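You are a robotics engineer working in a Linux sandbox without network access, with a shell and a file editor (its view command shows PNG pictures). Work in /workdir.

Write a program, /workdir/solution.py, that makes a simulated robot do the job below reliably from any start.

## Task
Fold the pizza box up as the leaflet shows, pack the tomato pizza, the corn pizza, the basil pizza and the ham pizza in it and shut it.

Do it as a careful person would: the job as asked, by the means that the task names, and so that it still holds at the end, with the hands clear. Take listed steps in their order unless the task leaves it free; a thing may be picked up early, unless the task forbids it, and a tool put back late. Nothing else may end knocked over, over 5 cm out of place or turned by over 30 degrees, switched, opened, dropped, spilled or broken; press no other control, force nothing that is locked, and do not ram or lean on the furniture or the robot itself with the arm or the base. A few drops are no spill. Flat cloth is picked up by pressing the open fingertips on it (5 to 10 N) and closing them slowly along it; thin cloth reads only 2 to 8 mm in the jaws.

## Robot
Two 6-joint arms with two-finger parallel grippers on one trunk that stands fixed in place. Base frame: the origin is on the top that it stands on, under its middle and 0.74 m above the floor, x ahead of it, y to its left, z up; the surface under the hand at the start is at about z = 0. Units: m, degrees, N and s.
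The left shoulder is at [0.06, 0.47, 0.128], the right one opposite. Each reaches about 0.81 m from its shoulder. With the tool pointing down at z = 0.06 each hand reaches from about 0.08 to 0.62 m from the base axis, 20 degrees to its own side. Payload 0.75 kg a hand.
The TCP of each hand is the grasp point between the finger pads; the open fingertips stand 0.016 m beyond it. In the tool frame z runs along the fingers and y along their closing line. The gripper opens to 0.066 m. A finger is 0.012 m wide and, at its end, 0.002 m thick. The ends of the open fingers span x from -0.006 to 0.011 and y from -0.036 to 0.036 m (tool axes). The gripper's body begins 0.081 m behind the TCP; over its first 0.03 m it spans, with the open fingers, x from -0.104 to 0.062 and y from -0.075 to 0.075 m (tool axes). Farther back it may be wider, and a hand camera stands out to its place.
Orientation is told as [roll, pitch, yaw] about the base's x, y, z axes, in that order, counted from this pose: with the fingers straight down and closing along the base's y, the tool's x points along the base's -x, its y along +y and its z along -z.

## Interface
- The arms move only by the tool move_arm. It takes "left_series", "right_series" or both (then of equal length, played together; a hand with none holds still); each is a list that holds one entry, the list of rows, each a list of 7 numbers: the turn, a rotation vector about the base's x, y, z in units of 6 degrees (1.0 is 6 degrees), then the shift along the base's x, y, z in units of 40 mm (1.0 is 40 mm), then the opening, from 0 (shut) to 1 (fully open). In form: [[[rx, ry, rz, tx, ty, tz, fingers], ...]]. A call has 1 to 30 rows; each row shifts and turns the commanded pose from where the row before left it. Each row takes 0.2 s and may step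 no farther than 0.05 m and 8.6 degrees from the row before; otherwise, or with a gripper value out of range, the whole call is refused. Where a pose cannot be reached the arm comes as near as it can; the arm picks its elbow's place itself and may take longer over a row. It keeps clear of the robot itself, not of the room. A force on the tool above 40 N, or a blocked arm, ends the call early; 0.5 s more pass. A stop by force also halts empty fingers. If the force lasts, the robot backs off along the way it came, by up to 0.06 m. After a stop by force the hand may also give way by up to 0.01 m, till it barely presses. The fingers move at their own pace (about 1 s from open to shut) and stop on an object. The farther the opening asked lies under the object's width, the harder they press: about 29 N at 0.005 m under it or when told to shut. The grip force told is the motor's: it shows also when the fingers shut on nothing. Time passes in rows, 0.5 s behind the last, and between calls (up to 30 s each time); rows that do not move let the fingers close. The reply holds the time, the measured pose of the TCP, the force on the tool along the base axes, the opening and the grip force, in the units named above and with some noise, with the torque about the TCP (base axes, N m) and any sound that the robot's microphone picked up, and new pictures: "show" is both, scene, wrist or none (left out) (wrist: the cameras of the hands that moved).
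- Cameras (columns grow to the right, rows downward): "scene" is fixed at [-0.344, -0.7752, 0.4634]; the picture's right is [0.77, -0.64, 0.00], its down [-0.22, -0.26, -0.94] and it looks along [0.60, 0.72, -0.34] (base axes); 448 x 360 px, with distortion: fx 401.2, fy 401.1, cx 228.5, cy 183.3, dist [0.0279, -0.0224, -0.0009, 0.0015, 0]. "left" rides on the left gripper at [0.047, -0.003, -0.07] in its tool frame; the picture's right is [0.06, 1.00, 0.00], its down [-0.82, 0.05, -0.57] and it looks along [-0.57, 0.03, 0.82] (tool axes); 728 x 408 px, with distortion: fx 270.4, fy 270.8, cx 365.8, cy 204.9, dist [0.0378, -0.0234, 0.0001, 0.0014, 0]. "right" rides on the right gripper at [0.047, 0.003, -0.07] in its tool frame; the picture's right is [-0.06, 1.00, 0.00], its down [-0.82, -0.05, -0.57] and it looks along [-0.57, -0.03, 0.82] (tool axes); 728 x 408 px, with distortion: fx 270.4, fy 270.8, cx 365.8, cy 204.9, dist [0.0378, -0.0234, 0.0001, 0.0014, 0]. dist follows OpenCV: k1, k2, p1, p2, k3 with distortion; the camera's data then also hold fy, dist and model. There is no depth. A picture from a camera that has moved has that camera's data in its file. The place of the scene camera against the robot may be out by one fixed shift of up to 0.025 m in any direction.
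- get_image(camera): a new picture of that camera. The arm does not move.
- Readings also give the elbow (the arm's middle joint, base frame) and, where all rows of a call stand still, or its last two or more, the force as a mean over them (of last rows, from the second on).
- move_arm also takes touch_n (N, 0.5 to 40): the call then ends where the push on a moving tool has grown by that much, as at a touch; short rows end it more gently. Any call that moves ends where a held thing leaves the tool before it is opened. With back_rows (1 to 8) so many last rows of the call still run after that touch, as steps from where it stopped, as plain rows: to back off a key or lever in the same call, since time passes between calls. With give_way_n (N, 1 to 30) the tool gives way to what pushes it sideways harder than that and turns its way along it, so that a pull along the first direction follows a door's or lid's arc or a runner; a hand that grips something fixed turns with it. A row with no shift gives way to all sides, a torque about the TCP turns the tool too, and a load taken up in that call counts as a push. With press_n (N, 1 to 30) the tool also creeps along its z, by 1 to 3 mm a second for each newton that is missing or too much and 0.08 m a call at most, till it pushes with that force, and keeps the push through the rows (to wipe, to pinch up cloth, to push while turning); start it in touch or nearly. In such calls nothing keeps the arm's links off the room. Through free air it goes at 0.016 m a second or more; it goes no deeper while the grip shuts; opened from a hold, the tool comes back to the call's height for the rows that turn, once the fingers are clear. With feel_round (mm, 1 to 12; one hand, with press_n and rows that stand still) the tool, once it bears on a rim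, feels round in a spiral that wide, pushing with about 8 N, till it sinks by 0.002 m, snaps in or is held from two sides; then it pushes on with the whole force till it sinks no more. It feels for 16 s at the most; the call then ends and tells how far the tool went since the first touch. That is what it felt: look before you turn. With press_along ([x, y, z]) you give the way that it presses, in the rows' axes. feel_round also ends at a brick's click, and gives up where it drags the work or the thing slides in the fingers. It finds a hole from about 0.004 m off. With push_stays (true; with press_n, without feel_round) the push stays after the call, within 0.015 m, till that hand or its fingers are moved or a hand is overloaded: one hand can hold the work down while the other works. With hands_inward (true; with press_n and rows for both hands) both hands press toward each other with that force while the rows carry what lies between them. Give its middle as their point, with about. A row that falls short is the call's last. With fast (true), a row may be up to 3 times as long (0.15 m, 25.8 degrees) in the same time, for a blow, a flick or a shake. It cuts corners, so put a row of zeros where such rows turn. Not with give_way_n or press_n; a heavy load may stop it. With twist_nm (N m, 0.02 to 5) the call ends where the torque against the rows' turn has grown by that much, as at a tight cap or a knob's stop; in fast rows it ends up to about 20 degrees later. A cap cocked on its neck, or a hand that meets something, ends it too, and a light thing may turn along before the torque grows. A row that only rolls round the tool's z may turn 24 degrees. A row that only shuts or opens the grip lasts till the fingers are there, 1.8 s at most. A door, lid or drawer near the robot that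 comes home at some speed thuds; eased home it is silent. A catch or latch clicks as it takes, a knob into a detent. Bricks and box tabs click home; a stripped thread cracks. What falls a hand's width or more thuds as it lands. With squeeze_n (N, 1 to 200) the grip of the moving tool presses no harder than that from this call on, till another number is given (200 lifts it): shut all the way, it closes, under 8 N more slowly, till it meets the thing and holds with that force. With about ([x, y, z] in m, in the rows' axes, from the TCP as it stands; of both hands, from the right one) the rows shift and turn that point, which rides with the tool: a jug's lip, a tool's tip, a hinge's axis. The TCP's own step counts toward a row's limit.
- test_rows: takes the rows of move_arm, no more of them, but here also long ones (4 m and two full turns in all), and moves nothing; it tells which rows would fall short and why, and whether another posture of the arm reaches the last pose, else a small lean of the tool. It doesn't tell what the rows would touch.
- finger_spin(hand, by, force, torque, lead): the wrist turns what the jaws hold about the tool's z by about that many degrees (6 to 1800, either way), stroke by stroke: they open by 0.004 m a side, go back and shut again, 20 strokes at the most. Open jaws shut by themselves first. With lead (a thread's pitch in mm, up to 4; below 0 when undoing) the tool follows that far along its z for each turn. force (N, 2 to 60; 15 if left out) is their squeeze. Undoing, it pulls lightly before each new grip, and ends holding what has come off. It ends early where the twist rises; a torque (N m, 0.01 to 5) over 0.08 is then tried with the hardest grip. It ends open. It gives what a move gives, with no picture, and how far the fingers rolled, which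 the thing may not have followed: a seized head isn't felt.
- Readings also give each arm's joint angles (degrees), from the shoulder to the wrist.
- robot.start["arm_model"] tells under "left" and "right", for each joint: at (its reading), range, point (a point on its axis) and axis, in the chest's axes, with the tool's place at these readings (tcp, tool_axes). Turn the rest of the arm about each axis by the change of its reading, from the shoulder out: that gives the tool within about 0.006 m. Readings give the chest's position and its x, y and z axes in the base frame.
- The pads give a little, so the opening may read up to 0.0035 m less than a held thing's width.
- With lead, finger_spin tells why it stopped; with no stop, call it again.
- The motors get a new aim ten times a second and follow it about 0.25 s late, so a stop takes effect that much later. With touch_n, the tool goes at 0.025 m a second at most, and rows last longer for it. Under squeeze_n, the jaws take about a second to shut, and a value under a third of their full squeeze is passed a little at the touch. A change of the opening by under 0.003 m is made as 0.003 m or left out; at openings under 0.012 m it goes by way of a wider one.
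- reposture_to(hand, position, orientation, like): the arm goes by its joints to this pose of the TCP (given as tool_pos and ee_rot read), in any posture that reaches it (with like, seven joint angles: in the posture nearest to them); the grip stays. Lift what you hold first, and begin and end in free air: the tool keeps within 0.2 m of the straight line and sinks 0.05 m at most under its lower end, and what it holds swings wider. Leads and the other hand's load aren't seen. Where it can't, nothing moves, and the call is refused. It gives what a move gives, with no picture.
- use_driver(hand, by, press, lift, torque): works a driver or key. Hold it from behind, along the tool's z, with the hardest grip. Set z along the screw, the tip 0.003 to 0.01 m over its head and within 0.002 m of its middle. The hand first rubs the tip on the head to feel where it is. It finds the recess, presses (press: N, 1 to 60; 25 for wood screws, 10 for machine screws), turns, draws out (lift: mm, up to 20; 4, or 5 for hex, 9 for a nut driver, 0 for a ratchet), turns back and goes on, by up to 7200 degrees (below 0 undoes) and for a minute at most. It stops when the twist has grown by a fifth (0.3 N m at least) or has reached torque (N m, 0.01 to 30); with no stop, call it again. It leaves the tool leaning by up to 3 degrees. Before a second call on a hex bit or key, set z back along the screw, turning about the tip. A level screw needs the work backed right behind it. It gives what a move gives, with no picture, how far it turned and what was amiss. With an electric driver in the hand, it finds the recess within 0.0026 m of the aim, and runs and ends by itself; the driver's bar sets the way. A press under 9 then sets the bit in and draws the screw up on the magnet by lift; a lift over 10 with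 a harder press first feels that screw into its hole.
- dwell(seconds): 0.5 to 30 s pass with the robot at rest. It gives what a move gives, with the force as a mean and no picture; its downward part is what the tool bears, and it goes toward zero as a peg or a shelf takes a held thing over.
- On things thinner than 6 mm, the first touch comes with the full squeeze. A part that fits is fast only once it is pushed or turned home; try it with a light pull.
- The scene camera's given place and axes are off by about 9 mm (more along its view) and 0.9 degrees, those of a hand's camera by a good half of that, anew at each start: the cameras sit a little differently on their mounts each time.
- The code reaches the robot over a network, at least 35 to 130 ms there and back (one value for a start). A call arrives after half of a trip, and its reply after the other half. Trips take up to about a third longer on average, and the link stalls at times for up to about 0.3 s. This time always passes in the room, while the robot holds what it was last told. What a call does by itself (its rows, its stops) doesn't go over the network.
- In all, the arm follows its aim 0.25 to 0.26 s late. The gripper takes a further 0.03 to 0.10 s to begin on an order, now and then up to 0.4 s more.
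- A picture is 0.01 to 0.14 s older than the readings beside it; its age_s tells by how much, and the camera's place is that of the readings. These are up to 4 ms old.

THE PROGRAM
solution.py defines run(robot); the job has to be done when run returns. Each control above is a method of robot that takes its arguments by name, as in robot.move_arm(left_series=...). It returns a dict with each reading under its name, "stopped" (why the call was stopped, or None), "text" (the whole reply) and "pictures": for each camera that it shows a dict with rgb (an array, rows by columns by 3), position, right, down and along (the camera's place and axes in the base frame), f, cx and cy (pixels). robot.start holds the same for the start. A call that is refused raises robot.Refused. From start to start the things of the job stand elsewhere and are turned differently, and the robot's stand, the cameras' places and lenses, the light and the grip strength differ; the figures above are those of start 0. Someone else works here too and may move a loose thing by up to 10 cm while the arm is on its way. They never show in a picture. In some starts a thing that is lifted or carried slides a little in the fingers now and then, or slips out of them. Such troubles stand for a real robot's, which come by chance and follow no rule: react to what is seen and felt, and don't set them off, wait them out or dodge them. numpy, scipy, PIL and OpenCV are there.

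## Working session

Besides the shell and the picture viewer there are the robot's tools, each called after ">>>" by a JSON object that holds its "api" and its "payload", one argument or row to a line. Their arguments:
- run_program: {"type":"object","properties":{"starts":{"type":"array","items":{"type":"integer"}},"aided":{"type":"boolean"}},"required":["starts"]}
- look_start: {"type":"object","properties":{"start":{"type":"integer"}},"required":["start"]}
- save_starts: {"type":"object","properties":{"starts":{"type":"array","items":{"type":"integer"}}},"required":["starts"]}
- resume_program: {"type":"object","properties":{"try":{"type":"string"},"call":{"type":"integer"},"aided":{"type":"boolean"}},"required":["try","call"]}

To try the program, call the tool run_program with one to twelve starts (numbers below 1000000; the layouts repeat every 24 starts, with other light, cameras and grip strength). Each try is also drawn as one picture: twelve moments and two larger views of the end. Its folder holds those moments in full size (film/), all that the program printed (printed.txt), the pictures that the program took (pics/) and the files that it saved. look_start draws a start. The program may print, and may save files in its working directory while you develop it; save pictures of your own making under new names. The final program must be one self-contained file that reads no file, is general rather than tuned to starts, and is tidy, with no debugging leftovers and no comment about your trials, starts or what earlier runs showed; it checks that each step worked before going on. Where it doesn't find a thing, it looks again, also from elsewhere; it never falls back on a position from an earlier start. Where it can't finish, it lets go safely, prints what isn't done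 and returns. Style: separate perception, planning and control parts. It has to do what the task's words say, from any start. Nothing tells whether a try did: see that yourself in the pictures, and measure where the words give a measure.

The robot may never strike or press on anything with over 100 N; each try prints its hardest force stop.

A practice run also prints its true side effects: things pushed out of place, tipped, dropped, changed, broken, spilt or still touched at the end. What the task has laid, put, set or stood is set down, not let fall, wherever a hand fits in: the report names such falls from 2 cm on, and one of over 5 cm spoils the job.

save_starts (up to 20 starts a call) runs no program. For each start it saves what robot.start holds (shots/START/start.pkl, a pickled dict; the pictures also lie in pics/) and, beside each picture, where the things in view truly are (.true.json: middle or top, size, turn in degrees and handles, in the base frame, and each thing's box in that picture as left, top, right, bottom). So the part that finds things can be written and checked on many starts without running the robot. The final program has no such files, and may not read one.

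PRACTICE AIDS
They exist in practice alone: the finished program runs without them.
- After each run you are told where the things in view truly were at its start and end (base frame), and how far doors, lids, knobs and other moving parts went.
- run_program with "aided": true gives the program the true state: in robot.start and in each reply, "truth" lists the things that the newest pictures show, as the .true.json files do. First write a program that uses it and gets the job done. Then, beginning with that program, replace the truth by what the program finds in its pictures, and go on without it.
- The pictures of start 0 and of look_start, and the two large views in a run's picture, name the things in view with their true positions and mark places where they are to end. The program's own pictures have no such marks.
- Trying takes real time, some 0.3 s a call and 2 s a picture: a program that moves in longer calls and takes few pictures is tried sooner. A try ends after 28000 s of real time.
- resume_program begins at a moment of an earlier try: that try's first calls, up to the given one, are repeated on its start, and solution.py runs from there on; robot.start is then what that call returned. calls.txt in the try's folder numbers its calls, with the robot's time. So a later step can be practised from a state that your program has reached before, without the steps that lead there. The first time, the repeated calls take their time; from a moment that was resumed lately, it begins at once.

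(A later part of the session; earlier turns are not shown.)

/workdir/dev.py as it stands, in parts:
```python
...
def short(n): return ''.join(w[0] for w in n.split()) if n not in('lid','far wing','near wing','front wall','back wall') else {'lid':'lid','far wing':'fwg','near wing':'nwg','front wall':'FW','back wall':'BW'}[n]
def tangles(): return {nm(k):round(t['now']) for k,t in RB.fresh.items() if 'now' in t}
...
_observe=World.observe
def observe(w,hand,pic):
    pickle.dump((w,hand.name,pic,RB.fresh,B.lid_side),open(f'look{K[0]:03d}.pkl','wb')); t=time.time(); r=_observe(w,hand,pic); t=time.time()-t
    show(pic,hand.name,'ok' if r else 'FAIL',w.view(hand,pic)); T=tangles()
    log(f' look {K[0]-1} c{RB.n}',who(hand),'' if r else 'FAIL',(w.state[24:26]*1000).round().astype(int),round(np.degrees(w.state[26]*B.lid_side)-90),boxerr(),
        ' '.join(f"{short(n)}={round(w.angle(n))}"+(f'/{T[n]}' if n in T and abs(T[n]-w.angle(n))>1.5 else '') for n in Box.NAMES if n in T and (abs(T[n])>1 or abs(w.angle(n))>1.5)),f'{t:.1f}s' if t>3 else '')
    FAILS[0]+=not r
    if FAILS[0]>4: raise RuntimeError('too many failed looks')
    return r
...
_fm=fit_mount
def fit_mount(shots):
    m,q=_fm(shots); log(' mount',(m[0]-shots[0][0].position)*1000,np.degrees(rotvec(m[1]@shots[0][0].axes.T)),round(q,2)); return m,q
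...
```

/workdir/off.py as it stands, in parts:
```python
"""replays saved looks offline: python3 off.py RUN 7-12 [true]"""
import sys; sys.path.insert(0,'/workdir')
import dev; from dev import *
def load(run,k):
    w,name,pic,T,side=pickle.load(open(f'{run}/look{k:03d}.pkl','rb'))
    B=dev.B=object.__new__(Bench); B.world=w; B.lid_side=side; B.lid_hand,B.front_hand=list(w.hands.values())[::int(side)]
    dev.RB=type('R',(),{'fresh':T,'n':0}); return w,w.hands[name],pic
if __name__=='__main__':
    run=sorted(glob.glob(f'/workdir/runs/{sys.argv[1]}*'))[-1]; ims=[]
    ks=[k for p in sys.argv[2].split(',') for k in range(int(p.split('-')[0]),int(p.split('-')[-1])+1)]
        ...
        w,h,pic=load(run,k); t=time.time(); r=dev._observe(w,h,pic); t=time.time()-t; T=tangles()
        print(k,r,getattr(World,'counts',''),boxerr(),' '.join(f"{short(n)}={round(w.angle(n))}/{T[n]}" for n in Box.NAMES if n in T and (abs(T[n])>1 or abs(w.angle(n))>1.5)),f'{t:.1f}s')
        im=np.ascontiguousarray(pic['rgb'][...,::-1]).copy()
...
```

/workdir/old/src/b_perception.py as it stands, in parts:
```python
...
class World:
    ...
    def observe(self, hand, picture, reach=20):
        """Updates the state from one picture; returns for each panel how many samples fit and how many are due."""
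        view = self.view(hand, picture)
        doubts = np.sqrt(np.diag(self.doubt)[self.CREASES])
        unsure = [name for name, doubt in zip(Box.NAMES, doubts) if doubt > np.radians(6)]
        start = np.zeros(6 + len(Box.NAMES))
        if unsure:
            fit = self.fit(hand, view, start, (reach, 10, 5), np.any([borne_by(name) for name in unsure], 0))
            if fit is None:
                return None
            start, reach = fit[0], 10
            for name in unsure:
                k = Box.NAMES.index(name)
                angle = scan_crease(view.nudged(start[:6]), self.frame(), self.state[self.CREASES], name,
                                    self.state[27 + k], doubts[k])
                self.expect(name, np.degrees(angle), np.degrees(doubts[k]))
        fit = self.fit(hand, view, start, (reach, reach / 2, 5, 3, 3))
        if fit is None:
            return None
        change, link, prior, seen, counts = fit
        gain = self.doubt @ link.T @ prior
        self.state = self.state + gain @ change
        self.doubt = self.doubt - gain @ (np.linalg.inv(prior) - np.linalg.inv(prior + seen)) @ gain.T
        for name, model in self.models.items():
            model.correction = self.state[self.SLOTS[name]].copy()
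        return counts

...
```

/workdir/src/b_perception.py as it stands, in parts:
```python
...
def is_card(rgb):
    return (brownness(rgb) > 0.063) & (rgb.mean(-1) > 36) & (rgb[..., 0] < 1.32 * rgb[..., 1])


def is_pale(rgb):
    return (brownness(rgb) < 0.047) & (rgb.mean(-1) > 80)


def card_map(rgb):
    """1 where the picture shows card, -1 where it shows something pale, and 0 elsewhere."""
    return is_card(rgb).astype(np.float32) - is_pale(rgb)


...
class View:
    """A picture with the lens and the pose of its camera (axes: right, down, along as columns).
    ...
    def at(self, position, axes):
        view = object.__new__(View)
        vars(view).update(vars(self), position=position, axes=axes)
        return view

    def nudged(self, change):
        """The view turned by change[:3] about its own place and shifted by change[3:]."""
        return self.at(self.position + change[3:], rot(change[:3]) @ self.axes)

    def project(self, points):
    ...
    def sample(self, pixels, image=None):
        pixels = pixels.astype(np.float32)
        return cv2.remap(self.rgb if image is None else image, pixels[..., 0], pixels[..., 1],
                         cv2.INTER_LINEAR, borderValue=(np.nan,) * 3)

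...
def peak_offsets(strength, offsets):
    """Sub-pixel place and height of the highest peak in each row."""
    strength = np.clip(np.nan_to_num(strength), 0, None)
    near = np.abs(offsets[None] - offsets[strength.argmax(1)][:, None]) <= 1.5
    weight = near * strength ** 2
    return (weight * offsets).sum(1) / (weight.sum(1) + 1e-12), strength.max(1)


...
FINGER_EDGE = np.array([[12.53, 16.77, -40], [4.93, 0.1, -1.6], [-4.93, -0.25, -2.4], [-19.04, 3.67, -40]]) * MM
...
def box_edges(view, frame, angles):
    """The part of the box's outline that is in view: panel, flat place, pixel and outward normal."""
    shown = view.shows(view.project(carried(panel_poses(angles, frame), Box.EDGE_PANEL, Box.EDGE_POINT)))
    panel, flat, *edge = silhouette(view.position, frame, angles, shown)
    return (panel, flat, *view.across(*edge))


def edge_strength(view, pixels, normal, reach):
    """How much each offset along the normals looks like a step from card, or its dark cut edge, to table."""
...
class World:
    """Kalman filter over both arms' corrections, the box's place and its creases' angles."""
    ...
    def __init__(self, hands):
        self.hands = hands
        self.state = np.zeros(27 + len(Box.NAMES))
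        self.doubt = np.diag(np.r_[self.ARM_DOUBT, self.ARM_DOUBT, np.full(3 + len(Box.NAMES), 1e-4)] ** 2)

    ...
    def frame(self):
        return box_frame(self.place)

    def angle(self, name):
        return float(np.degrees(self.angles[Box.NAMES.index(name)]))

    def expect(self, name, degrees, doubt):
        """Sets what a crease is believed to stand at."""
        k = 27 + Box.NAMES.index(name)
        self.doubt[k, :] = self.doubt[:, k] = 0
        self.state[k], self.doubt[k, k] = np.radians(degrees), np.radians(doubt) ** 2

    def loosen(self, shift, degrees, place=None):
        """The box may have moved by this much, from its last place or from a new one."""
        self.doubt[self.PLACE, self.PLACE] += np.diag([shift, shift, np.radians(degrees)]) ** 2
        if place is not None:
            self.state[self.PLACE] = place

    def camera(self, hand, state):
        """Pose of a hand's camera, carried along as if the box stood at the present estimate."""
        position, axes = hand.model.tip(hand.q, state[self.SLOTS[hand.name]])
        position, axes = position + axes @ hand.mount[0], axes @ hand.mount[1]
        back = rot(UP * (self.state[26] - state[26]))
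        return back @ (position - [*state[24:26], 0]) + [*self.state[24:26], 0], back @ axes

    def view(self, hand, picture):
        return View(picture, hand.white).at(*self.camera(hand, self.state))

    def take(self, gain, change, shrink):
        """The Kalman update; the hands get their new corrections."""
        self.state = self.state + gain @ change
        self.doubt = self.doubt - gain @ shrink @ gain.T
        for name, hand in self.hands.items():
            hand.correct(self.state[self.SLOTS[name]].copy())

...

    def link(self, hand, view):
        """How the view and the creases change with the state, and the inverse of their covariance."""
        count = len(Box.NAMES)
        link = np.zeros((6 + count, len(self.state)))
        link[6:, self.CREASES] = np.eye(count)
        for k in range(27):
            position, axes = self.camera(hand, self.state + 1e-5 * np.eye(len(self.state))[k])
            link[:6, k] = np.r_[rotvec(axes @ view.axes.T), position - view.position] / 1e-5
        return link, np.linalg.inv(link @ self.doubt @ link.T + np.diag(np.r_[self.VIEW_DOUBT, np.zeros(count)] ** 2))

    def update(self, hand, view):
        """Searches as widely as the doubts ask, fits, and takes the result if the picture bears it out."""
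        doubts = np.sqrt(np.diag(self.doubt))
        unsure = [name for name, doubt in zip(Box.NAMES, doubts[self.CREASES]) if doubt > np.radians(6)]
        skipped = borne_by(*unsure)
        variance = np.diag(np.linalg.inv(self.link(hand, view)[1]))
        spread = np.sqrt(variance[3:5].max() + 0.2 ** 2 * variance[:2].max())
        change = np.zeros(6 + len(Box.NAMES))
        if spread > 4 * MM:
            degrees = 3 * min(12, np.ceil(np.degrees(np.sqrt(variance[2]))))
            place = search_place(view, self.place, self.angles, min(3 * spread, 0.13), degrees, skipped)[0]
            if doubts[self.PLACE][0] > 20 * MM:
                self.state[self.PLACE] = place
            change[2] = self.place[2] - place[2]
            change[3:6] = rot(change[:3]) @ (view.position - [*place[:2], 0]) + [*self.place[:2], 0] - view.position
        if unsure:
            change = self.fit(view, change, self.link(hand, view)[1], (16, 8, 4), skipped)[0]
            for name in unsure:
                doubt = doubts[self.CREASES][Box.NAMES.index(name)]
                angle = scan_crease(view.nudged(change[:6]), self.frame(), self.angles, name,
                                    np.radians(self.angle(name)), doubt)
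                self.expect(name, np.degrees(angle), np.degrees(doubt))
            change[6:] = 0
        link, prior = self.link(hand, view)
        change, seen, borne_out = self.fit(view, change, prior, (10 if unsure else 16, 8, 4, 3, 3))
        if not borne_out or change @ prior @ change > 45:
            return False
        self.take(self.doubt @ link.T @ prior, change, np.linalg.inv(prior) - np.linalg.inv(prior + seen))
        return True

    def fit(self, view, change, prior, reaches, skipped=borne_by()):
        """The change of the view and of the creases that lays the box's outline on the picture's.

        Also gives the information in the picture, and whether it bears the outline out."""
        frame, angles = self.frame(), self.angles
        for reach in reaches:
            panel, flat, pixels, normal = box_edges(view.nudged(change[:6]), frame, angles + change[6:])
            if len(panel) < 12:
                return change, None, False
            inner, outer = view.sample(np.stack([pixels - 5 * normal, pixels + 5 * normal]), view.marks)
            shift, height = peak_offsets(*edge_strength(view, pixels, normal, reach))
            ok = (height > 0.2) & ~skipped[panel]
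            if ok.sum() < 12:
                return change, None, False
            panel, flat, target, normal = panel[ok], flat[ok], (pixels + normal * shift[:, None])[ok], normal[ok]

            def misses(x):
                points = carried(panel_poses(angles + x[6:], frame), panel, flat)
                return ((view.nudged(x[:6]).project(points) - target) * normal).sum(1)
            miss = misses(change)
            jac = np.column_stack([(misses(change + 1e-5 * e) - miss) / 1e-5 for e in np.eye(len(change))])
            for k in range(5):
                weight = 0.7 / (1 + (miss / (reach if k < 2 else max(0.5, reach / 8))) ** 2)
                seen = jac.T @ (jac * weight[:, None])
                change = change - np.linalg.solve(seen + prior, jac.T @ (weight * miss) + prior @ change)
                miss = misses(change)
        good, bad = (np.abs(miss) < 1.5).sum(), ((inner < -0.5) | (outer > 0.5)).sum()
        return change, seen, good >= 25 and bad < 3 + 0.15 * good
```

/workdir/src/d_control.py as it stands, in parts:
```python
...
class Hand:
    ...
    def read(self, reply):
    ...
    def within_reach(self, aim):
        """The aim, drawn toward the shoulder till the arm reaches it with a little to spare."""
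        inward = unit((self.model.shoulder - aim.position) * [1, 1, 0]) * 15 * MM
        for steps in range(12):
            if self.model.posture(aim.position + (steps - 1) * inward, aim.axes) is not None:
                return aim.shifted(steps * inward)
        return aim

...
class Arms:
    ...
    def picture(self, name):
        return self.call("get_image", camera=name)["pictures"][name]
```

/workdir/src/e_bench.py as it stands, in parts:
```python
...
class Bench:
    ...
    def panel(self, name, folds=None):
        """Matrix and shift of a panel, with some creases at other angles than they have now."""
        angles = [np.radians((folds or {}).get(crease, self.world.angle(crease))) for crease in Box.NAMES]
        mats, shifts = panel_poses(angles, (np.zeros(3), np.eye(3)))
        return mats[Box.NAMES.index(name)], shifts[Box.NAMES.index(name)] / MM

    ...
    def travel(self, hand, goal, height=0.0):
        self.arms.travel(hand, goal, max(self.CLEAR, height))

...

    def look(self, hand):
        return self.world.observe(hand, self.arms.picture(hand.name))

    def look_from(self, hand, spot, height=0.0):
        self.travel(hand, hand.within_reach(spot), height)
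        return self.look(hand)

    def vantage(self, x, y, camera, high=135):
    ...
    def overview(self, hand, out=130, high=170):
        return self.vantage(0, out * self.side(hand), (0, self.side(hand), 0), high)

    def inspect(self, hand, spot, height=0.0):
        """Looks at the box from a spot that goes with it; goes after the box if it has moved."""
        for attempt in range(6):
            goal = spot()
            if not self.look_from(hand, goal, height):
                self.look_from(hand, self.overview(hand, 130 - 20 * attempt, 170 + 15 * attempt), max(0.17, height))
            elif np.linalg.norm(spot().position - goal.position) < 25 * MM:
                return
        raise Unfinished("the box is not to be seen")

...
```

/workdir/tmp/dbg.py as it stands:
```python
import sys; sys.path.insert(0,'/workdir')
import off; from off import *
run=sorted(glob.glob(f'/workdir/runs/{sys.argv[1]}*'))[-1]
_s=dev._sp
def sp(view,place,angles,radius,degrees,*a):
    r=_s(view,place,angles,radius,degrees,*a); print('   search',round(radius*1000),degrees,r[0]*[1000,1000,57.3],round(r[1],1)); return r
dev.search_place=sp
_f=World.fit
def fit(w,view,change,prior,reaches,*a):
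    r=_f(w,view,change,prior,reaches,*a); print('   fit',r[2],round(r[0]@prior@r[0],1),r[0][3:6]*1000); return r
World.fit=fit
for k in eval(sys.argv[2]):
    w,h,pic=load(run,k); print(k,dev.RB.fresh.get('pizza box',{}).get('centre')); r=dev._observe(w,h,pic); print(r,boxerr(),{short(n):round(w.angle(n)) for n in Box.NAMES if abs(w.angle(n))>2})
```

```bash
cd /workdir; cat > tmp/moved.py <<'E'
import sys; sys.path.insert(0,'/workdir')
import off; from off import *
rng=np.random.default_rng(int(sys.argv[2])); S={}
_s=dev._sp
def sp(view,place,angles,radius,degrees,*a):
    r=_s(view,place,angles,radius,degrees,*a); S['s']=(round(radius*1000),round(r[1],1)); return r
dev.search_place=sp
src=open('/workdir/src/b_perception.py').read()
import re,textwrap
f=textwrap.dedent(src[src.index('    def fit(self'):]).replace("    return change, seen, good","    S['g']=(int(good),int(bad)); return change, seen, good")
dev.S=S; ns={}; exec(f,vars(dev),ns); World.fit=ns['fit']
run=sorted(glob.glob(f'/workdir/runs/{sys.argv[1]}*'))[-1]; n={'ok':0,'fail':0,'WRONG':0}
for k in range(8,200,int(sys.argv[3])):
    if not os.path.exists(f'{run}/look{k:03d}.pkl'): continue
    w,h,pic=load(run,k)
    if not dev._observe(w,h,pic): print(k,'base fails'); continue
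    ref=w.place; w,h,pic=load(run,k); a=rng.uniform(0,6.28); d=rng.uniform(.03,.1) if len(sys.argv)<5 else rng.uniform(.14,.2)
    w.state[24:27]+=[d*np.cos(a),d*np.sin(a),np.radians(rng.uniform(-25,25))]; S.clear(); t=time.time()
    r=dev._observe(w,h,pic); e=(w.place-ref)*[1000,1000,57.3]; c='fail' if not r else 'ok' if np.abs(e[:2]).max()<8 and abs(e[2])<3 else 'WRONG'; n[c]+=1
    print(k,c,S.get('s'),S.get('g'),e.round() if c=='WRONG' else '',f'{time.time()-t:.0f}s',end=' ; ',flush=True)
print(n)
E
(OMP_NUM_THREADS=1 timeout 550 python3 tmp/moved.py 095_start32 1 2 > tmp/m1.txt 2>&1 &  OMP_NUM_THREADS=1 timeout 550 python3 tmp/moved.py 095_start41 2 2 > tmp/m2.txt 2>&1; wait); cat tmp/m1.txt tmp/m2.txt
```

```text
8 ok (130, np.float32(25.4)) (189, 13)  1s ; 10 ok (36, np.float32(31.9)) (191, 9)  1s ; 12 ok (31, np.float32(16.5)) (186, 5)  0s ; 14 ok (130, np.float32(28.0)) (182, 6)  2s ; 16 ok (130, np.float32(21.4)) (155, 11)  2s ; 18 ok (29, np.float32(37.4)) (183, 8)  0s ; 20 ok (130, np.float32(39.2)) (155, 4)  1s ; 22 ok (130, np.float32(39.4)) (152, 3)  1s ; 24 ok (130, np.float32(25.7)) (138, 4)  1s ; 26 ok (130, np.float32(23.2)) (95, 3)  2s ; 28 ok (25, np.float32(16.1)) (124, 4)  0s ; 30 ok (130, np.float32(37.7)) (140, 8)  1s ; 32 ok (130, np.float32(31.3)) (161, 6)  2s ; 34 ok (130, np.float32(64.1)) (219, 5)  1s ; 36 ok (130, np.float32(29.8)) (145, 9)  1s ; 38 ok (130, np.float32(46.4)) (213, 12)  1s ; 40 ok (130, np.float32(34.8)) (164, 9)  1s ; 42 ok (130, np.float32(30.3)) (144, 11)  1s ; 44 ok (130, np.float32(28.0)) (158, 12)  1s ; 46 ok (130, np.float32(27.3)) (135, 19)  1s ; 48 ok (34, np.float32(25.9)) (127, 12)  0s ; 50 ok (130, np.float32(38.9)) (194, 0)  1s ; 52 ok (130, np.float32(47.6)) (172, 10)  1s ; 54 ok (54, np.float32(38.3)) (175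, 1)  1s ; 56 ok (130, np.float32(52.5)) (182, 1)  1s ; 58 ok (130, np.float32(39.2)) (177, 2)  1s ; 60 ok (130, np.float32(34.6)) (112, 4)  1s ; 62 ok (130, np.float32(8.6)) (201, 1)  1s ; 68 ok (130, np.float32(44.5)) (209, 12)  1s ; 74 ok (130, np.float32(44.4)) (210, 16)  1s ; 76 ok (37, np.float32(46.6)) (206, 2)  0s ; 78 ok (34, np.float32(14.4)) (43, 0)  0s ; {'ok': 32, 'fail': 0, 'WRONG': 0}
8 ok (130, np.float32(34.3)) (230, 6)  2s ; 10 ok (130, np.float32(31.4)) (166, 8)  2s ; 12 ok (36, np.float32(28.0)) (167, 14)  1s ; 14 ok (130, np.float32(25.5)) (157, 14)  2s ; 16 ok (130, np.float32(32.4)) (182, 8)  2s ; 18 ok (130, np.float32(49.9)) (204, 9)  1s ; 20 ok (35, np.float32(37.8)) (259, 10)  1s ; 22 ok (130, np.float32(38.8)) (200, 16)  2s ; 24 ok (130, np.float32(42.9)) (200, 14)  3s ; 26 ok (130, np.float32(51.9)) (174, 19)  1s ; 28 ok (130, np.float32(30.0)) (119, 7)  1s ; 30 ok (130, np.float32(41.4)) (164, 0)  1s ; 32 ok (130, np.float32(27.5)) (100, 3)  1s ; 34 ok (130, np.float32(15.3)) (72, 3)  1s ; 36 fail (130, np.float32(0.9)) (19, 100)  2s ; 38 ok (130, np.float32(14.7)) (110, 4)  2s ; 40 ok (33, np.float32(44.5)) (149, 15)  0s ; 42 ok (130, np.float32(22.4)) (147, 3)  2s ; 44 ok (130, np.float32(58.4)) (201, 15)  1s ; 46 ok (130, np.float32(35.5)) (139, 12)  1s ; 48 ok (29, np.float32(30.3)) (119, 2)  0s ; 50 WRONG (52, np.float32(16.6)) (223, 2) [9. 6. 0.] 1s ; 52 ok (130, np.float32(42.9)) (147, 3)  1s ; 54 ok (130, np.float32(36.7)) (113, 2)  1s ; 56 ok (130, np.float32(50.8)) (178, 3)  1s ; 58 ok (130, np.float32(38.8)) (180, 3)  1s ; 60 ok (130, np.float32(34.8)) (132, 4)  1s ; 62 ok (130, np.float32(9.1)) (184, 18)  1s ; 68 ok (130, np.float32(34.8)) (179, 22)  1s ; 72 ok (130, np.float32(37.3)) (181, 23)  1s ; 78 ok (130, np.float32(26.8))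 (103, 0)  1s ; 80 fail (130, np.float32(38.5)) (201, 47)  1s ; {'ok': 29, 'fail': 2, 'WRONG': 1}
```

```bash
cd /workdir; (OMP_NUM_THREADS=1 timeout 550 python3 tmp/moved.py 095_start32 3 1 far > tmp/m1.txt 2>&1 &  OMP_NUM_THREADS=1 timeout 550 python3 tmp/moved.py 095_start41 4 1 far > tmp/m2.txt 2>&1; wait); cat tmp/m1.txt tmp/m2.txt | tr ';' '\n' | grep -E 'WRONG|base' | sed 's/np.float32//'
```

```text
 37 base fails
 39 base fails
 41 base fails
 43 base fails
44 WRONG (130, (-4.2)) (153, 13) [ 9. -1.  0.] 1s 
 45 base fails
 {'ok': 19, 'fail': 39, 'WRONG': 1}
 75 base fails
 {'ok': 13, 'fail': 50, 'WRONG': 0}
```

```bash
cd /workdir; python3 off.py 095_start32 36-39; python3 tmp/dbg.py 095_start32 "[37,39]"; grep -E 'look (3[4-9]|4[0-8]) ' runs/095_start32/log.txt | cut -c1-160
```

```text
36 True  err [-3  3  0] 0 FW=89/89 wt=92/93 iw=88/86 nw=90/90 nfe=88/90 nbe=-37/-36 fw=90/90 ffe=90/90 fbe=-18/-17 0.2s
37 False  err [-3  2  0] 0 FW=89/89 wt=92/93 iw=88/86 nw=90/90 nfe=88/90 nbe=-37/-36 fw=88/90 ffe=90/90 fbe=90/90 1.1s
38 True  err [-2  2  0] 0 FW=89/89 wt=92/93 iw=88/86 nw=90/90 nfe=88/90 nbe=-36/-36 fw=90/90 ffe=90/90 fbe=90/90 0.3s
39 False  err [-2  2  0] 0 FW=89/89 wt=92/93 iw=88/86 nw=90/90 nfe=88/90 nbe=-36/-36 fw=90/90 ffe=90/90 fbe=90/90 0.9s
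37 [0.19, -0.028, 0.002]
   fit False 0.5 [-0.2  0.7  0.3]
   fit False 0.5 [-0.2  0.6  0.3]
   search 32 9.0 [190.6 -28.3 -90.4] 20.0
   fit False 0.3 [-0.1  0.8  0.3]
   fit False 0.4 [-0.1  0.7  0.3]
   search 130 36 [190.6 -28.3 -90.4] 20.0
   fit False 0.3 [-2.6 -1.7  0.3]
   fit False 0.4 [-2.6 -1.8  0.3]
False err [-3  2  0] 0 {'FW': 89, 'wt': 92, 'iw': 88, 'nw': 90, 'nfe': 88, 'nbe': -37, 'fw': 88, 'ffe': 90, 'fbe': 90}
39 [0.19, -0.028, 0.002]
   fit False 0.7 [-0.2  0.2  0.4]
   search 30 9.0 [192.4 -26.7 -90.3] 21.8
   fit False 0.4 [-0.1  0.4  0.4]
   search 130 36 [192.4 -26.7 -90.3] 21.8
   fit False 0.4 [-0.1 -0.1  0.4]
False err [-2  2  0] 0 {'FW': 89, 'wt': 92, 'iw': 88, 'nw': 90, 'nfe': 88, 'nbe': -36, 'fw': 90, 'ffe': 90, 'fbe': 90}
 look 34 c340 L  [193 -27] 0 err [-3  1  0] 0 wt=92 iw=88/86 nw=90 nfe=88/90 nbe=-37 fw=90 fbe=-19/-17 
 look 35 c342 F  [193 -26] 0 err [-3  2  0] 0 FW=89 wt=92 iw=88/86 nw=90 nfe=88/90 nbe=-37 fw=90 ffe=90 fbe=-19/-17 
 look 36 c346 L  [193 -26] 0 err [-3  3  0] 0 FW=89 wt=92 iw=88/86 nw=90 nfe=88/90 nbe=-37 fw=90 ffe=90 fbe=-18 
 look 37 c354 L FAIL [193 -26] 0 err [-3  2  0] 0 FW=89 wt=92 iw=88/86 nw=90 nfe=88/90 nbe=-37 fw=88/90 ffe=90 fbe=90 
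 look 38 c356 L  [192 -26] 0 err [-2  2  0] 0 FW=89 wt=92 iw=88/86 nw=90 nfe=88/90 nbe=-36 fw=90 ffe=90 fbe=90 
 look 39 c358 L FAIL [192 -26] 0 err [-2  2  0] 0 FW=89 wt=92 iw=88/86 nw=90 nfe=88/90 nbe=-36 fw=90 ffe=90 fbe=90 
 look 40 c360 L  [192 -26] 0 err [-2  2  0] 0 FW=89 wt=92 iw=88/86 nw=90 nfe=88/90 nbe=-36 fw=90 ffe=90 fbe=90 
 look 41 c362 L FAIL [192 -26] 0 err [-2  2  0] 0 FW=89 wt=92 iw=88/86 nw=90 nfe=88/90 nbe=-36 fw=90 ffe=90 fbe=90 
 look 42 c364 L  [192 -26] 0 err [-2  2  0] 0 FW=89 wt=92 iw=88/86 nw=90 nfe=88/90 nbe=-36 fw=90 ffe=90 fbe=90 
 look 43 c366 L FAIL [192 -26] 0 err [-2  2  0] 0 FW=89 wt=92 iw=88/86 nw=90 nfe=88/90 nbe=-36 fw=90 ffe=90 fbe=90 
 look 44 c368 L  [192 -26] 0 err [-2  2  0] 0 FW=89 wt=92 iw=88/86 nw=90 nfe=88/90 nbe=-36 fw=90 ffe=90 fbe=90 
 look 45 c370 L FAIL [192 -26] 0 err [-2  2  0] 0 FW=89 wt=92 iw=88/86 nw=90 nfe=88/90 nbe=-36 fw=90 ffe=90 fbe=90 
 look 46 c372 L  [192 -26] 0 err [-2  2  0] 0 FW=89 wt=92 iw=88/86 nw=90 nfe=88/90 nbe=-36 fw=90 ffe=90 fbe=91 
 look 47 c374 L  [193 -26] 0 err [-3  2  0] 0 FW=89 wt=92 iw=88/86 nw=90 nfe=88/90 nbe=-36 fw=90 ffe=90 fbe=91 
 look 48 c383 L  [192 -26] 0 err [-2  2  0] 0 FW=89 wt=91 iw=88 nw=89 nfe=88/90 nbe=90 fw=90 ffe=90 fbe=91 
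```

View /workdir/tmp/a.png

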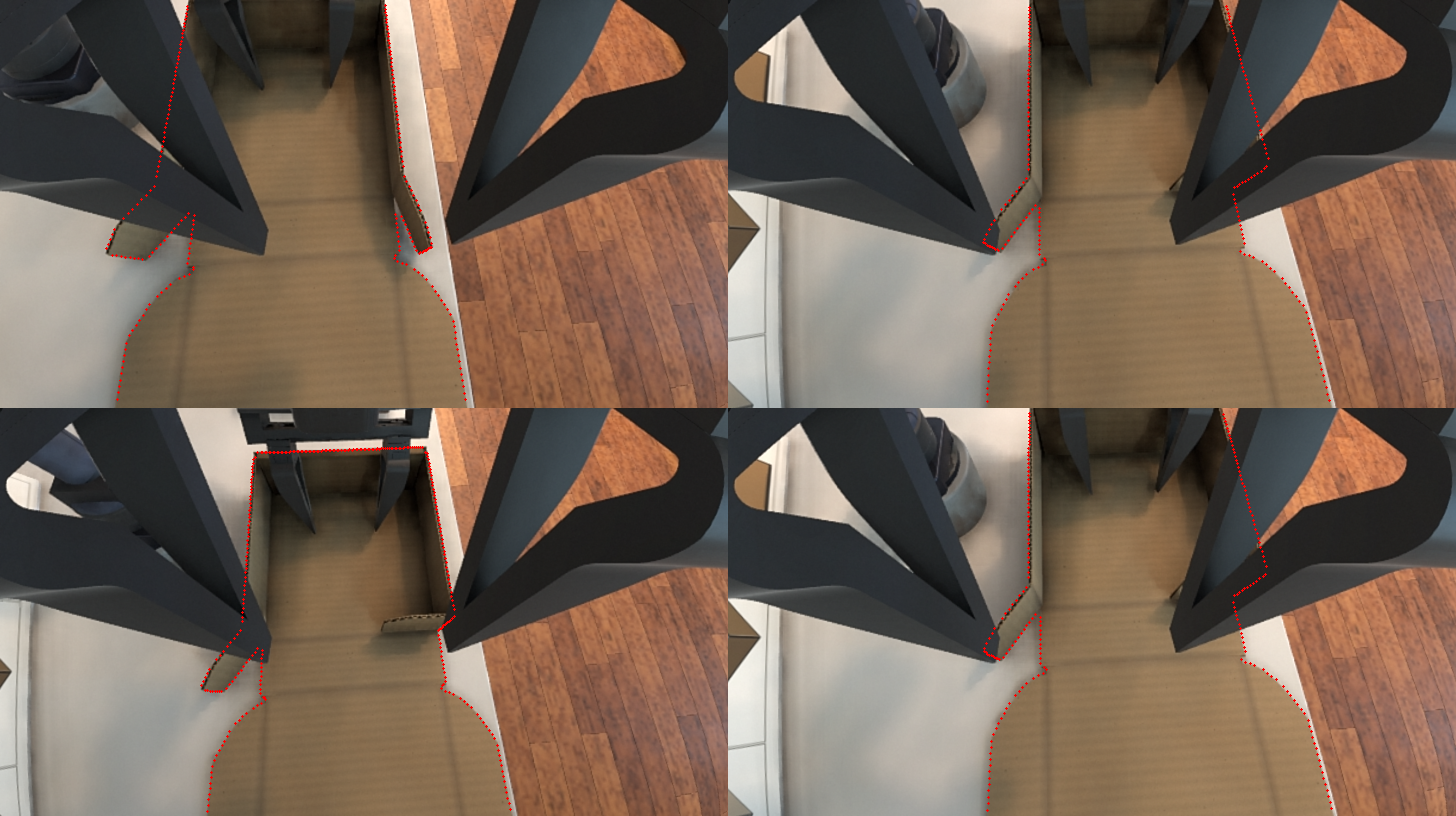

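```bash
cd /workdir; python3 - <<'E'
p='src/b_perception.py'; s=open(p).read()
s=s.replace('''def fit_mount(shots):''','''def blank_fingers(view, opening):
    """Strikes a hand's own fingers, whose lit faces may look pale, out of its view (given in tip axes)."""
    for side in (1, -1):
        edge = (FINGER_EDGE + [0, opening / 2, 0]) * [1, side, 1]
        tip = view.project(edge[1:3])
        far = tip + 30 * (view.project(edge[1:3] + 0.3 * (edge[[0, 3]] - edge[1:3])) - tip)
        cv2.fillConvexPoly(view.marks, np.int32([far[0], *tip, far[1]]), 0)


def fit_mount(shots):''')
s=s.replace('''        return View(picture, hand.white).at(*self.camera(hand, self.state))
''','''        view = View(picture, hand.white).at(*hand.mount)
        blank_fingers(view, hand.opening)
        return view.at(*self.camera(hand, self.state))
''')
a=s.index('    def observe('); b=s.index('    def link(')
s=s[:a]+'''    def observe(self, hand, picture, wary=False):
        """Takes in a picture and tells whether it shows the box, at its place or moved.

        If wary, panels that the picture contradicts are at last sought anew."""
        slot = self.SLOTS[hand.name]
        self.doubt[slot, slot] += np.diag(self.ARM_DRIFT ** 2)
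        state, doubt = self.state, self.doubt
        for stage, (shift, degrees) in enumerate([(0, 0), (8 * MM, 2)] + [(45 * MM, 12)] * (1 + wary)):
            self.state, self.doubt = state.copy(), doubt.copy()
            self.loosen(shift, degrees)
            for name in self.contradicted if stage == 3 else ():
                self.expect(name, self.angle(name), 20)
            if self.update(hand, self.view(hand, picture)):
                return True
        self.state, self.doubt = state, doubt
        return False

'''+s[b:]
s=s.replace('''        self.hands = hands
        self.state = np.zeros''','''        self.hands = hands
        self.contradicted = []      # panels that the last picture did not show where they were believed to be
        self.state = np.zeros''')
s=s.replace('''        if not borne_out or change @ prior @ change > 45:
            return False
        self.take(self.doubt @ link.T @ prior, change,''','''        gain = self.doubt @ link.T @ prior
        moved = np.linalg.norm((gain @ change)[self.PLACE][:2])
        if not borne_out or change @ prior @ change > 45 or moved > 4 * MM + 3 * doubts[self.PLACE][0]:
            return False
        self.take(gain, change,''')
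s=s.replace('''            inner, outer = view.sample(np.stack([pixels - 5 * normal, pixels + 5 * normal]), view.marks)
''','''            inner, outer = view.sample(np.stack([pixels - 5 * normal, pixels + 5 * normal]), view.marks)
            bad = panel[(inner < -0.5) | (outer > 0.5)]
''')
s=s.replace('''        good, bad = (np.abs(miss) < 1.5).sum(), ((inner < -0.5) | (outer > 0.5)).sum()
        return change, seen, good >= 25 and bad < 3 + 0.15 * good''','''        good = panel[np.abs(miss) < 1.5]
        self.contradicted = [name for k, name in enumerate(Box.NAMES) if k and (bad == k).sum() > 4 + (good == k).sum()]
        return change, seen, len(good) >= 25 and len(bad) < 3 + 0.15 * len(good)''')
open(p,'w').write(s)
p='src/e_bench.py'; s=open(p).read()
s=s.replace('''    def look(self, hand):
        return self.world.observe(hand, self.arms.picture(hand.name))

    def look_from(self, hand, spot, height=0.0):
        self.travel(hand, hand.within_reach(spot), height)
        return self.look(hand)
''','''    def look(self, hand, wary=False):
        return self.world.observe(hand, self.arms.picture(hand.name), wary)

    def look_from(self, hand, spot, height=0.0, wary=False):
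        self.travel(hand, hand.within_reach(spot), height)
        return self.look(hand, wary)
''')
s=s.replace('''                self.look_from(hand, self.overview(hand, 130 - 20 * attempt, 170 + 15 * attempt), max(0.17, height))
''','''                wider = self.overview(hand, 130 - 20 * attempt, 170 + 15 * attempt)
                self.look_from(hand, wider, max(0.17, height), wary=attempt > 0)
''')
open(p,'w').write(s)
p='dev.py'; s=open(p).read()
s=s.replace("def observe(w,hand,pic):","def observe(w,hand,pic,wary=False):").replace("r=_observe(w,hand,pic);","r=_observe(w,hand,pic,wary);")
open(p,'w').write(s)
p='off.py'; s=open(p).read()
s=s.replace("    B=dev.B=","    w.contradicted=[]; B=dev.B=").replace("r=dev._observe(w,h,pic);","r=dev._observe(w,h,pic,len(sys.argv)>3);").replace("getattr(World,'counts','')","w.contradicted")
open(p,'w').write(s)
E
python3 off.py 095_start32 37,39,41; grep -E 'look' runs/095_start25/log.txt | sed -n '34,48p' | cut -c1-150;  python3 off.py 095_start25 37-44 w
```

```text
37 False [] err [-3  2  0] 0 FW=89/89 wt=92/93 iw=88/86 nw=90/90 nfe=88/90 nbe=-37/-36 fw=88/90 ffe=90/90 fbe=90/90 1.0s
39 False [] err [-2  2  0] 0 FW=89/89 wt=92/93 iw=88/86 nw=90/90 nfe=88/90 nbe=-36/-36 fw=90/90 ffe=90/90 fbe=90/90 0.8s
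41 False [] err [-2  2  0] 0 FW=89/89 wt=92/93 iw=88/86 nw=90/90 nfe=88/90 nbe=-36/-36 fw=90/90 ffe=90/90 fbe=90/90 0.9s
 look 33 c343 L  [ 195 -113] 0 err [ 2 -3  0] -0 nw=87 nfe=90 nbe=-38 fw=86 ffe=90 fbe=-16/-14 
 look 34 c355 L  [ 198 -124] -2 err [ 3 -3  0] 0 iw=7 nw=87 nfe=90 nbe=-38 fw=86/89 ffe=90 fbe=-16/-14 
 look 35 c366 L  [ 201 -131] -3 err [ 4 -2  0] 0 iw=25 nw=87 nfe=90 nbe=-38 fw=86/89 ffe=90 fbe=-16/-14 
 look 36 c383 L  [ 200 -135] -3 err [ 4 -2  0] 0 wt=0/2 iw=77/75 nw=87 nfe=90 nbe=-38 fw=86/89 ffe=90 fbe=-16/-14 
 look 37 c385 L  [ 201 -135] -3 err [ 4 -2  0] 0 wt=0/2 iw=77/75 nw=87 nfe=90 nbe=-38 fw=86/89 ffe=90 fbe=-16/-14 
 look 38 c397 L FAIL [ 201 -135] -3 err [ 6 38  0] -1 FW=21/0 wt=0/2 iw=77/56 nw=87 nfe=90 nbe=-38 fw=86/89 ffe=90 fbe=-16/-14 
 look 39 c399 L FAIL [ 201 -135] -3 err [ 6 38  0] -1 nw=87 nfe=90 nbe=-38 fw=86/89 ffe=90 fbe=-16/-14 
 look 40 c401 L FAIL [ 201 -135] -3 err [ 6 38  0] -1 FW=21/0 wt=0/2 iw=77/56 nw=87 nfe=90 nbe=-38 fw=86/89 ffe=90 fbe=-16/-14 
 look 41 c403 L FAIL [ 201 -135] -3 err [ 6 38  0] -1 FW=21/0 nw=87 nfe=90 nbe=-38 fw=86/89 ffe=90 fbe=-16/-14 
 look 42 c405 L  [177 -90] -3 err [26 85  0] -1 FW=95/0 wt=0/2 iw=77/56 nw=87 nfe=89 nbe=-38 fw=86/89 ffe=90 fbe=-16/-14 
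 look 43 c407 L FAIL [177 -90] -3 err [26 85  0] -1 FW=95/0 wt=0/2 iw=77/56 nw=87 nfe=89 nbe=-38 fw=86/89 ffe=90 
 look 44 c409 L FAIL [177 -90] -3 err [26 85  0] -1 FW=95/0 wt=0/2 iw=77/56 nw=87 nfe=89 nbe=-38 fw=86/89 ffe=90 fbe=-16/-14 
 look 45 c411 L FAIL [177 -90] -3 err [26 85  0] -1 FW=95/0 wt=0/2 iw=77/56 nw=87 nfe=89 nbe=-38 fw=86/89 ffe=90 
 look 46 c413 L FAIL [177 -90] -3 err [26 85  0] -1 FW=95/0 wt=0/2 iw=77/56 nw=87 nfe=89 nbe=-38 fw=86/89 ffe=90 fbe=-16/-14 
 look 47 c415 L FAIL [177 -90] -3 err [26 85  0] -1 FW=95/0 wt=0/2 iw=77/56 nw=87 nfe=89 nbe=-38 fw=86/89 ffe=90 
37 True [] err [ 4 -2  0] 0 wt=0/2 iw=77/75 nw=87/88 nfe=90/89 nbe=-38/-37 fw=86/89 ffe=90/90 fbe=-16/-14 0.1s
38 False [] err [ 6 38  0] -1 FW=21/0 wt=0/2 iw=77/56 nw=87/88 nfe=90/89 nbe=-38/-37 fw=86/89 ffe=90/90 fbe=-16/-14 2.1s
39 False [] err [ 6 38  0] -1 nw=87/88 nfe=90/89 nbe=-38/-37 fw=86/89 ffe=90/90 fbe=-16/-14 2.0s
40 False [] err [ 6 38  0] -1 FW=21/0 wt=0/2 iw=77/56 nw=87/88 nfe=90/89 nbe=-38/-37 fw=86/89 ffe=90/90 fbe=-16/-14 2.1s
41 False [] err [ 6 38  0] -1 FW=21/0 nw=87/88 nfe=90/89 nbe=-38/-37 fw=86/89 ffe=90/90 fbe=-16/-14 2.0s
42 True [] err [26 85  0] -1 FW=95/0 wt=0/2 iw=77/56 nw=87/88 nfe=89/89 nbe=-38/-37 fw=86/89 ffe=90/90 fbe=-16/-14 1.5s
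43 False ['back wall', 'near wall', 'near back ear'] err [26 85  0] -1 FW=95/0 wt=0/2 iw=77/56 nw=87/88 nfe=89/89 nbe=-38/-37 fw=86/89 ffe=90/90 1.9s
44 False [] err [26 85  0] -1 FW=95/0 wt=0/2 iw=77/56 nw=87/88 nfe=89/89 nbe=-38/-37 fw=86/89 ffe=90/90 fbe=-16/-14 1.9s
```

```bash
cd /workdir; cat > tmp/marks.py <<'E'
import sys; sys.path.insert(0,'/workdir')
import off; from off import *
ims=[]
for spec in sys.argv[1:]:
    r,k=spec.split(':'); run=sorted(glob.glob(f'/workdir/runs/{r}*'))[-1]; w,h,pic=load(run,int(k))
    V={}; _f=World.fit
    def fit(w,view,change,*a):
        r=_f(w,view,change,*a); V['v']=view.nudged(r[0][:6]); V['a']=w.angles+r[0][6:]; V['f']=w.frame(); return r
    World.fit=fit; print(dev._observe(w,h,pic)); World.fit=_f; v=V['v']
    panel,flat,px,nrm=box_edges(v,V['f'],V['a']); inner,outer=v.sample(np.stack([px-5*nrm,px+5*nrm]),v.marks)
    a=np.ascontiguousarray(pic['rgb'][...,::-1]).copy(); b=np.repeat(((v.marks+1)*127).astype(np.uint8)[...,None],3,2).copy()
    for p,i,o in zip(px,inner,outer):
        for im in (a,b): cv2.circle(im,tuple(np.round(p).astype(int)),2,(0,0,255) if i<-.5 else (255,0,0) if o>.5 else (0,200,0),-1)
    ims.append(np.hstack([a[::-1,::-1],b[::-1,::-1]]))
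cv2.imwrite('/workdir/tmp/a.png',np.vstack(ims))
E
python3 tmp/marks.py 095_start32:37 095_start25:38 095_start25:39
```

```text
False
False
False
```

View /workdir/tmp/a.png

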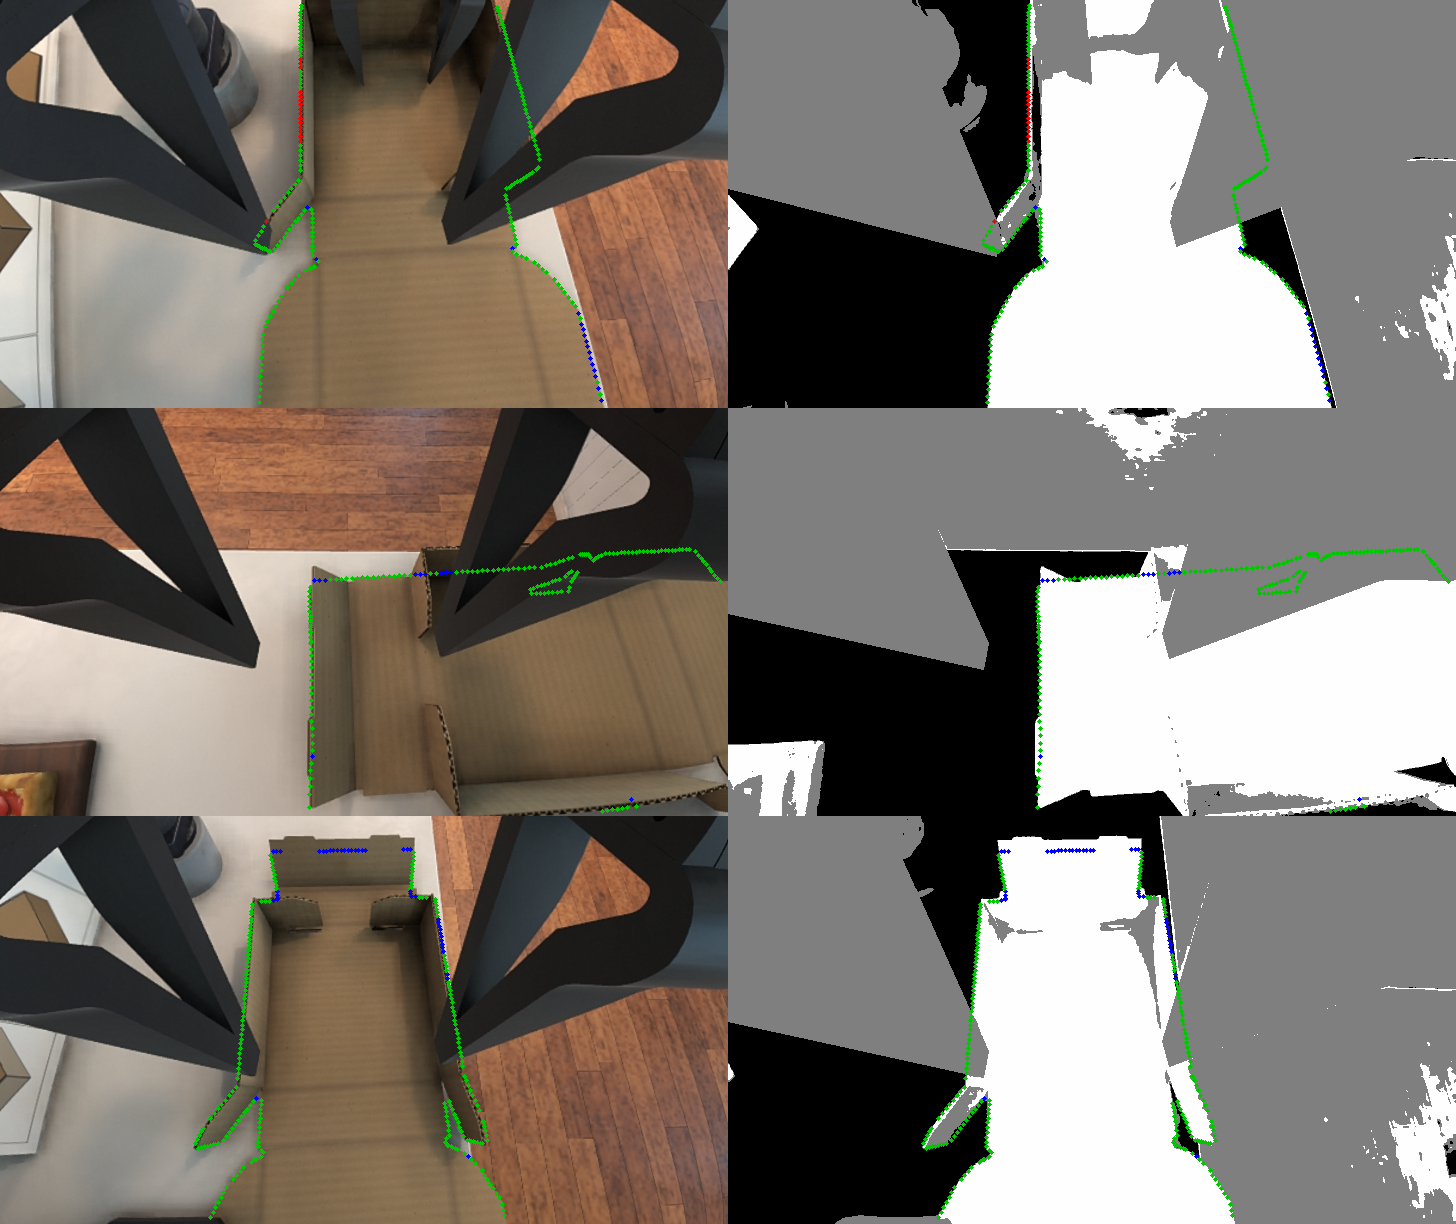

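```bash
cd /workdir; python3 - <<'E'
p='src/b_perception.py'; s=open(p).read()
s=s.replace('''    return is_card(rgb).astype(np.float32) - is_pale(rgb)''','''    return cv2.morphologyEx(is_card(rgb).astype(np.float32), cv2.MORPH_OPEN, np.ones((3, 3))) - is_pale(rgb)''')
s=s.replace('''            bad = panel[(inner < -0.5) | (outer > 0.5)]
            shift, height = peak_offsets(*edge_strength(view, pixels, normal, reach))
''','''            shift, height = peak_offsets(*edge_strength(view, pixels, normal, reach))
            bad = panel[((inner < -0.5) | (outer > 0.5)) & ((height < 0.2) | (np.abs(shift) > 1.5))]
''')
s=s.replace("if k and (bad == k).sum() > 4 + (good == k).sum()]","\n                             if k and (bad == k).sum() > 4 + 0.3 * (good == k).sum()]").replace("enumerate(Box.NAMES) \n","enumerate(Box.NAMES)\n")
open(p,'w').write(s)
E
python3 off.py 095_start32 37,39,41;  python3 off.py 095_start25 38-42 w
cat > tmp/regress.py <<'E'
import sys; sys.path.insert(0,'/workdir')
import off; from off import *
for r in sys.argv[1:]:
    run=sorted(glob.glob(f'/workdir/runs/{r}*'))[-1]; out=[]; n=0
    for f in sorted(glob.glob(run+'/look*.pkl')):
        k=int(f[-7:-4]); w,h,pic=load(run,k); ok=dev._observe(w,h,pic); n+=1; T=tangles()
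        odd=[f'{short(m)}={round(w.angle(m))}/{T[m]}' for m in T if m in Box.NAMES and abs(T[m]-w.angle(m))>8]
        if not ok or odd: out.append(f"{k}{'' if ok else 'FAIL'} {' '.join(odd)}")
    print(r,n,out)
E
(OMP_NUM_THREADS=1 python3 tmp/regress.py 095_start32 096_start25 096_start28 > tmp/m1.txt 2>&1 & OMP_NUM_THREADS=1 python3 tmp/regress.py 095_start41 096_start30 096_start41 > tmp/m2.txt 2>&1; wait); cat tmp/m1.txt tmp/m2.txt
```

```text
37 True [] err [-3  2  0] 0 FW=89/89 wt=92/93 iw=88/86 nw=90/90 nfe=88/90 nbe=-37/-36 fw=88/90 ffe=90/90 fbe=90/90 0.3s
39 True [] err [-3  2  0] 0 FW=89/89 wt=92/93 iw=88/86 nw=90/90 nfe=88/90 nbe=-37/-36 fw=90/90 ffe=90/90 fbe=90/90 0.2s
41 True [] err [-2  2  0] 0 FW=89/89 wt=92/93 iw=88/86 nw=90/90 nfe=88/90 nbe=-36/-36 fw=90/90 ffe=90/90 fbe=90/90 0.2s
38 False ['wall top', 'back wall', 'near wall', 'near back ear', 'near wing'] err [ 6 38  0] -1 FW=21/0 wt=0/2 iw=77/56 nw=87/88 nfe=90/89 nbe=-38/-37 fw=86/89 ffe=90/90 fbe=-16/-14 2.8s
39 True [] err [4 0 0] -0 nw=87/88 nfe=89/89 nbe=-38/-37 fw=86/89 ffe=90/90 fbe=-16/-14 2.8s
40 False ['back wall', 'near wall', 'near back ear', 'near wing'] err [ 6 38  0] -1 FW=21/0 wt=0/2 iw=77/56 nw=87/88 nfe=90/89 nbe=-38/-37 fw=86/89 ffe=90/90 fbe=-16/-14 2.7s
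41 True [] err [4 0 0] -0 nw=87/88 nfe=89/89 nbe=-38/-37 fw=86/89 ffe=90/90 fbe=-16/-14 2.7s
42 True ['far wall'] err [26 85  0] -1 FW=95/0 wt=0/2 iw=77/56 nw=87/88 nfe=89/89 nbe=-38/-37 fw=86/89 ffe=90/90 fbe=-16/-14 1.8s
095_start32 72 ['14 nbe=17/0']
096_start25 58 ['28 iw=17/4 wt=0/12', '29 iw=29/9 wt=0/20', '30 iw=61/11 wt=0/49', '31 iw=61/11 wt=0/49', '32 iw=82/11 wt=0/69', '35 iw=83/11 wt=0/68', '36 iw=83/11 wt=0/68', '37 iw=83/11 wt=0/68', '38 iw=83/11', '39 iw=83/11', '40 iw=83/11', '41 iw=83/11', '42 iw=83/11', '43 iw=83/11', '44 iw=83/11', '45 iw=83/11', '46 iw=83/10', '47 iw=83/10', '48 iw=83/10', '49 iw=83/10', '50 iw=83/10', '51 iw=83/10', '52 iw=83/10', '53 iw=83/10', '54 iw=83/10', '55 iw=83/10', '56 nwg=7/22 iw=83/10', '57 iw=83/10']
096_start28 38 ['20 iw=19/10 wt=0/8', '21 iw=32/21 wt=0/11', '22 iw=87/73 wt=0/13', '25 iw=86/73 wt=0/13', '26 iw=86/73 wt=0/13', '27 lf=10/30 iw=86/73 wt=0/13', '28 iw=86/73 wt=0/13', '30 iw=86/73', '31 iw=86/73', '34 iw=86/73', '35 iw=86/73', '36 iw=86/73']
095_start41 72 ['8 nbe=9/0 nfe=-10/-1', '9 nfe=-13/-1', '12 nw=1/26', '20 fbe=-11/0', '32 iw=31/22', '53 fwg=11/21', '57 nwg=11/19']
096_start30 46 ['20FAIL nbe=-10/-28 nfe=-10/-28', '42 nwg=7/31']
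096_start41 47 ['27FAIL ', '39 fwg=24/10']
```

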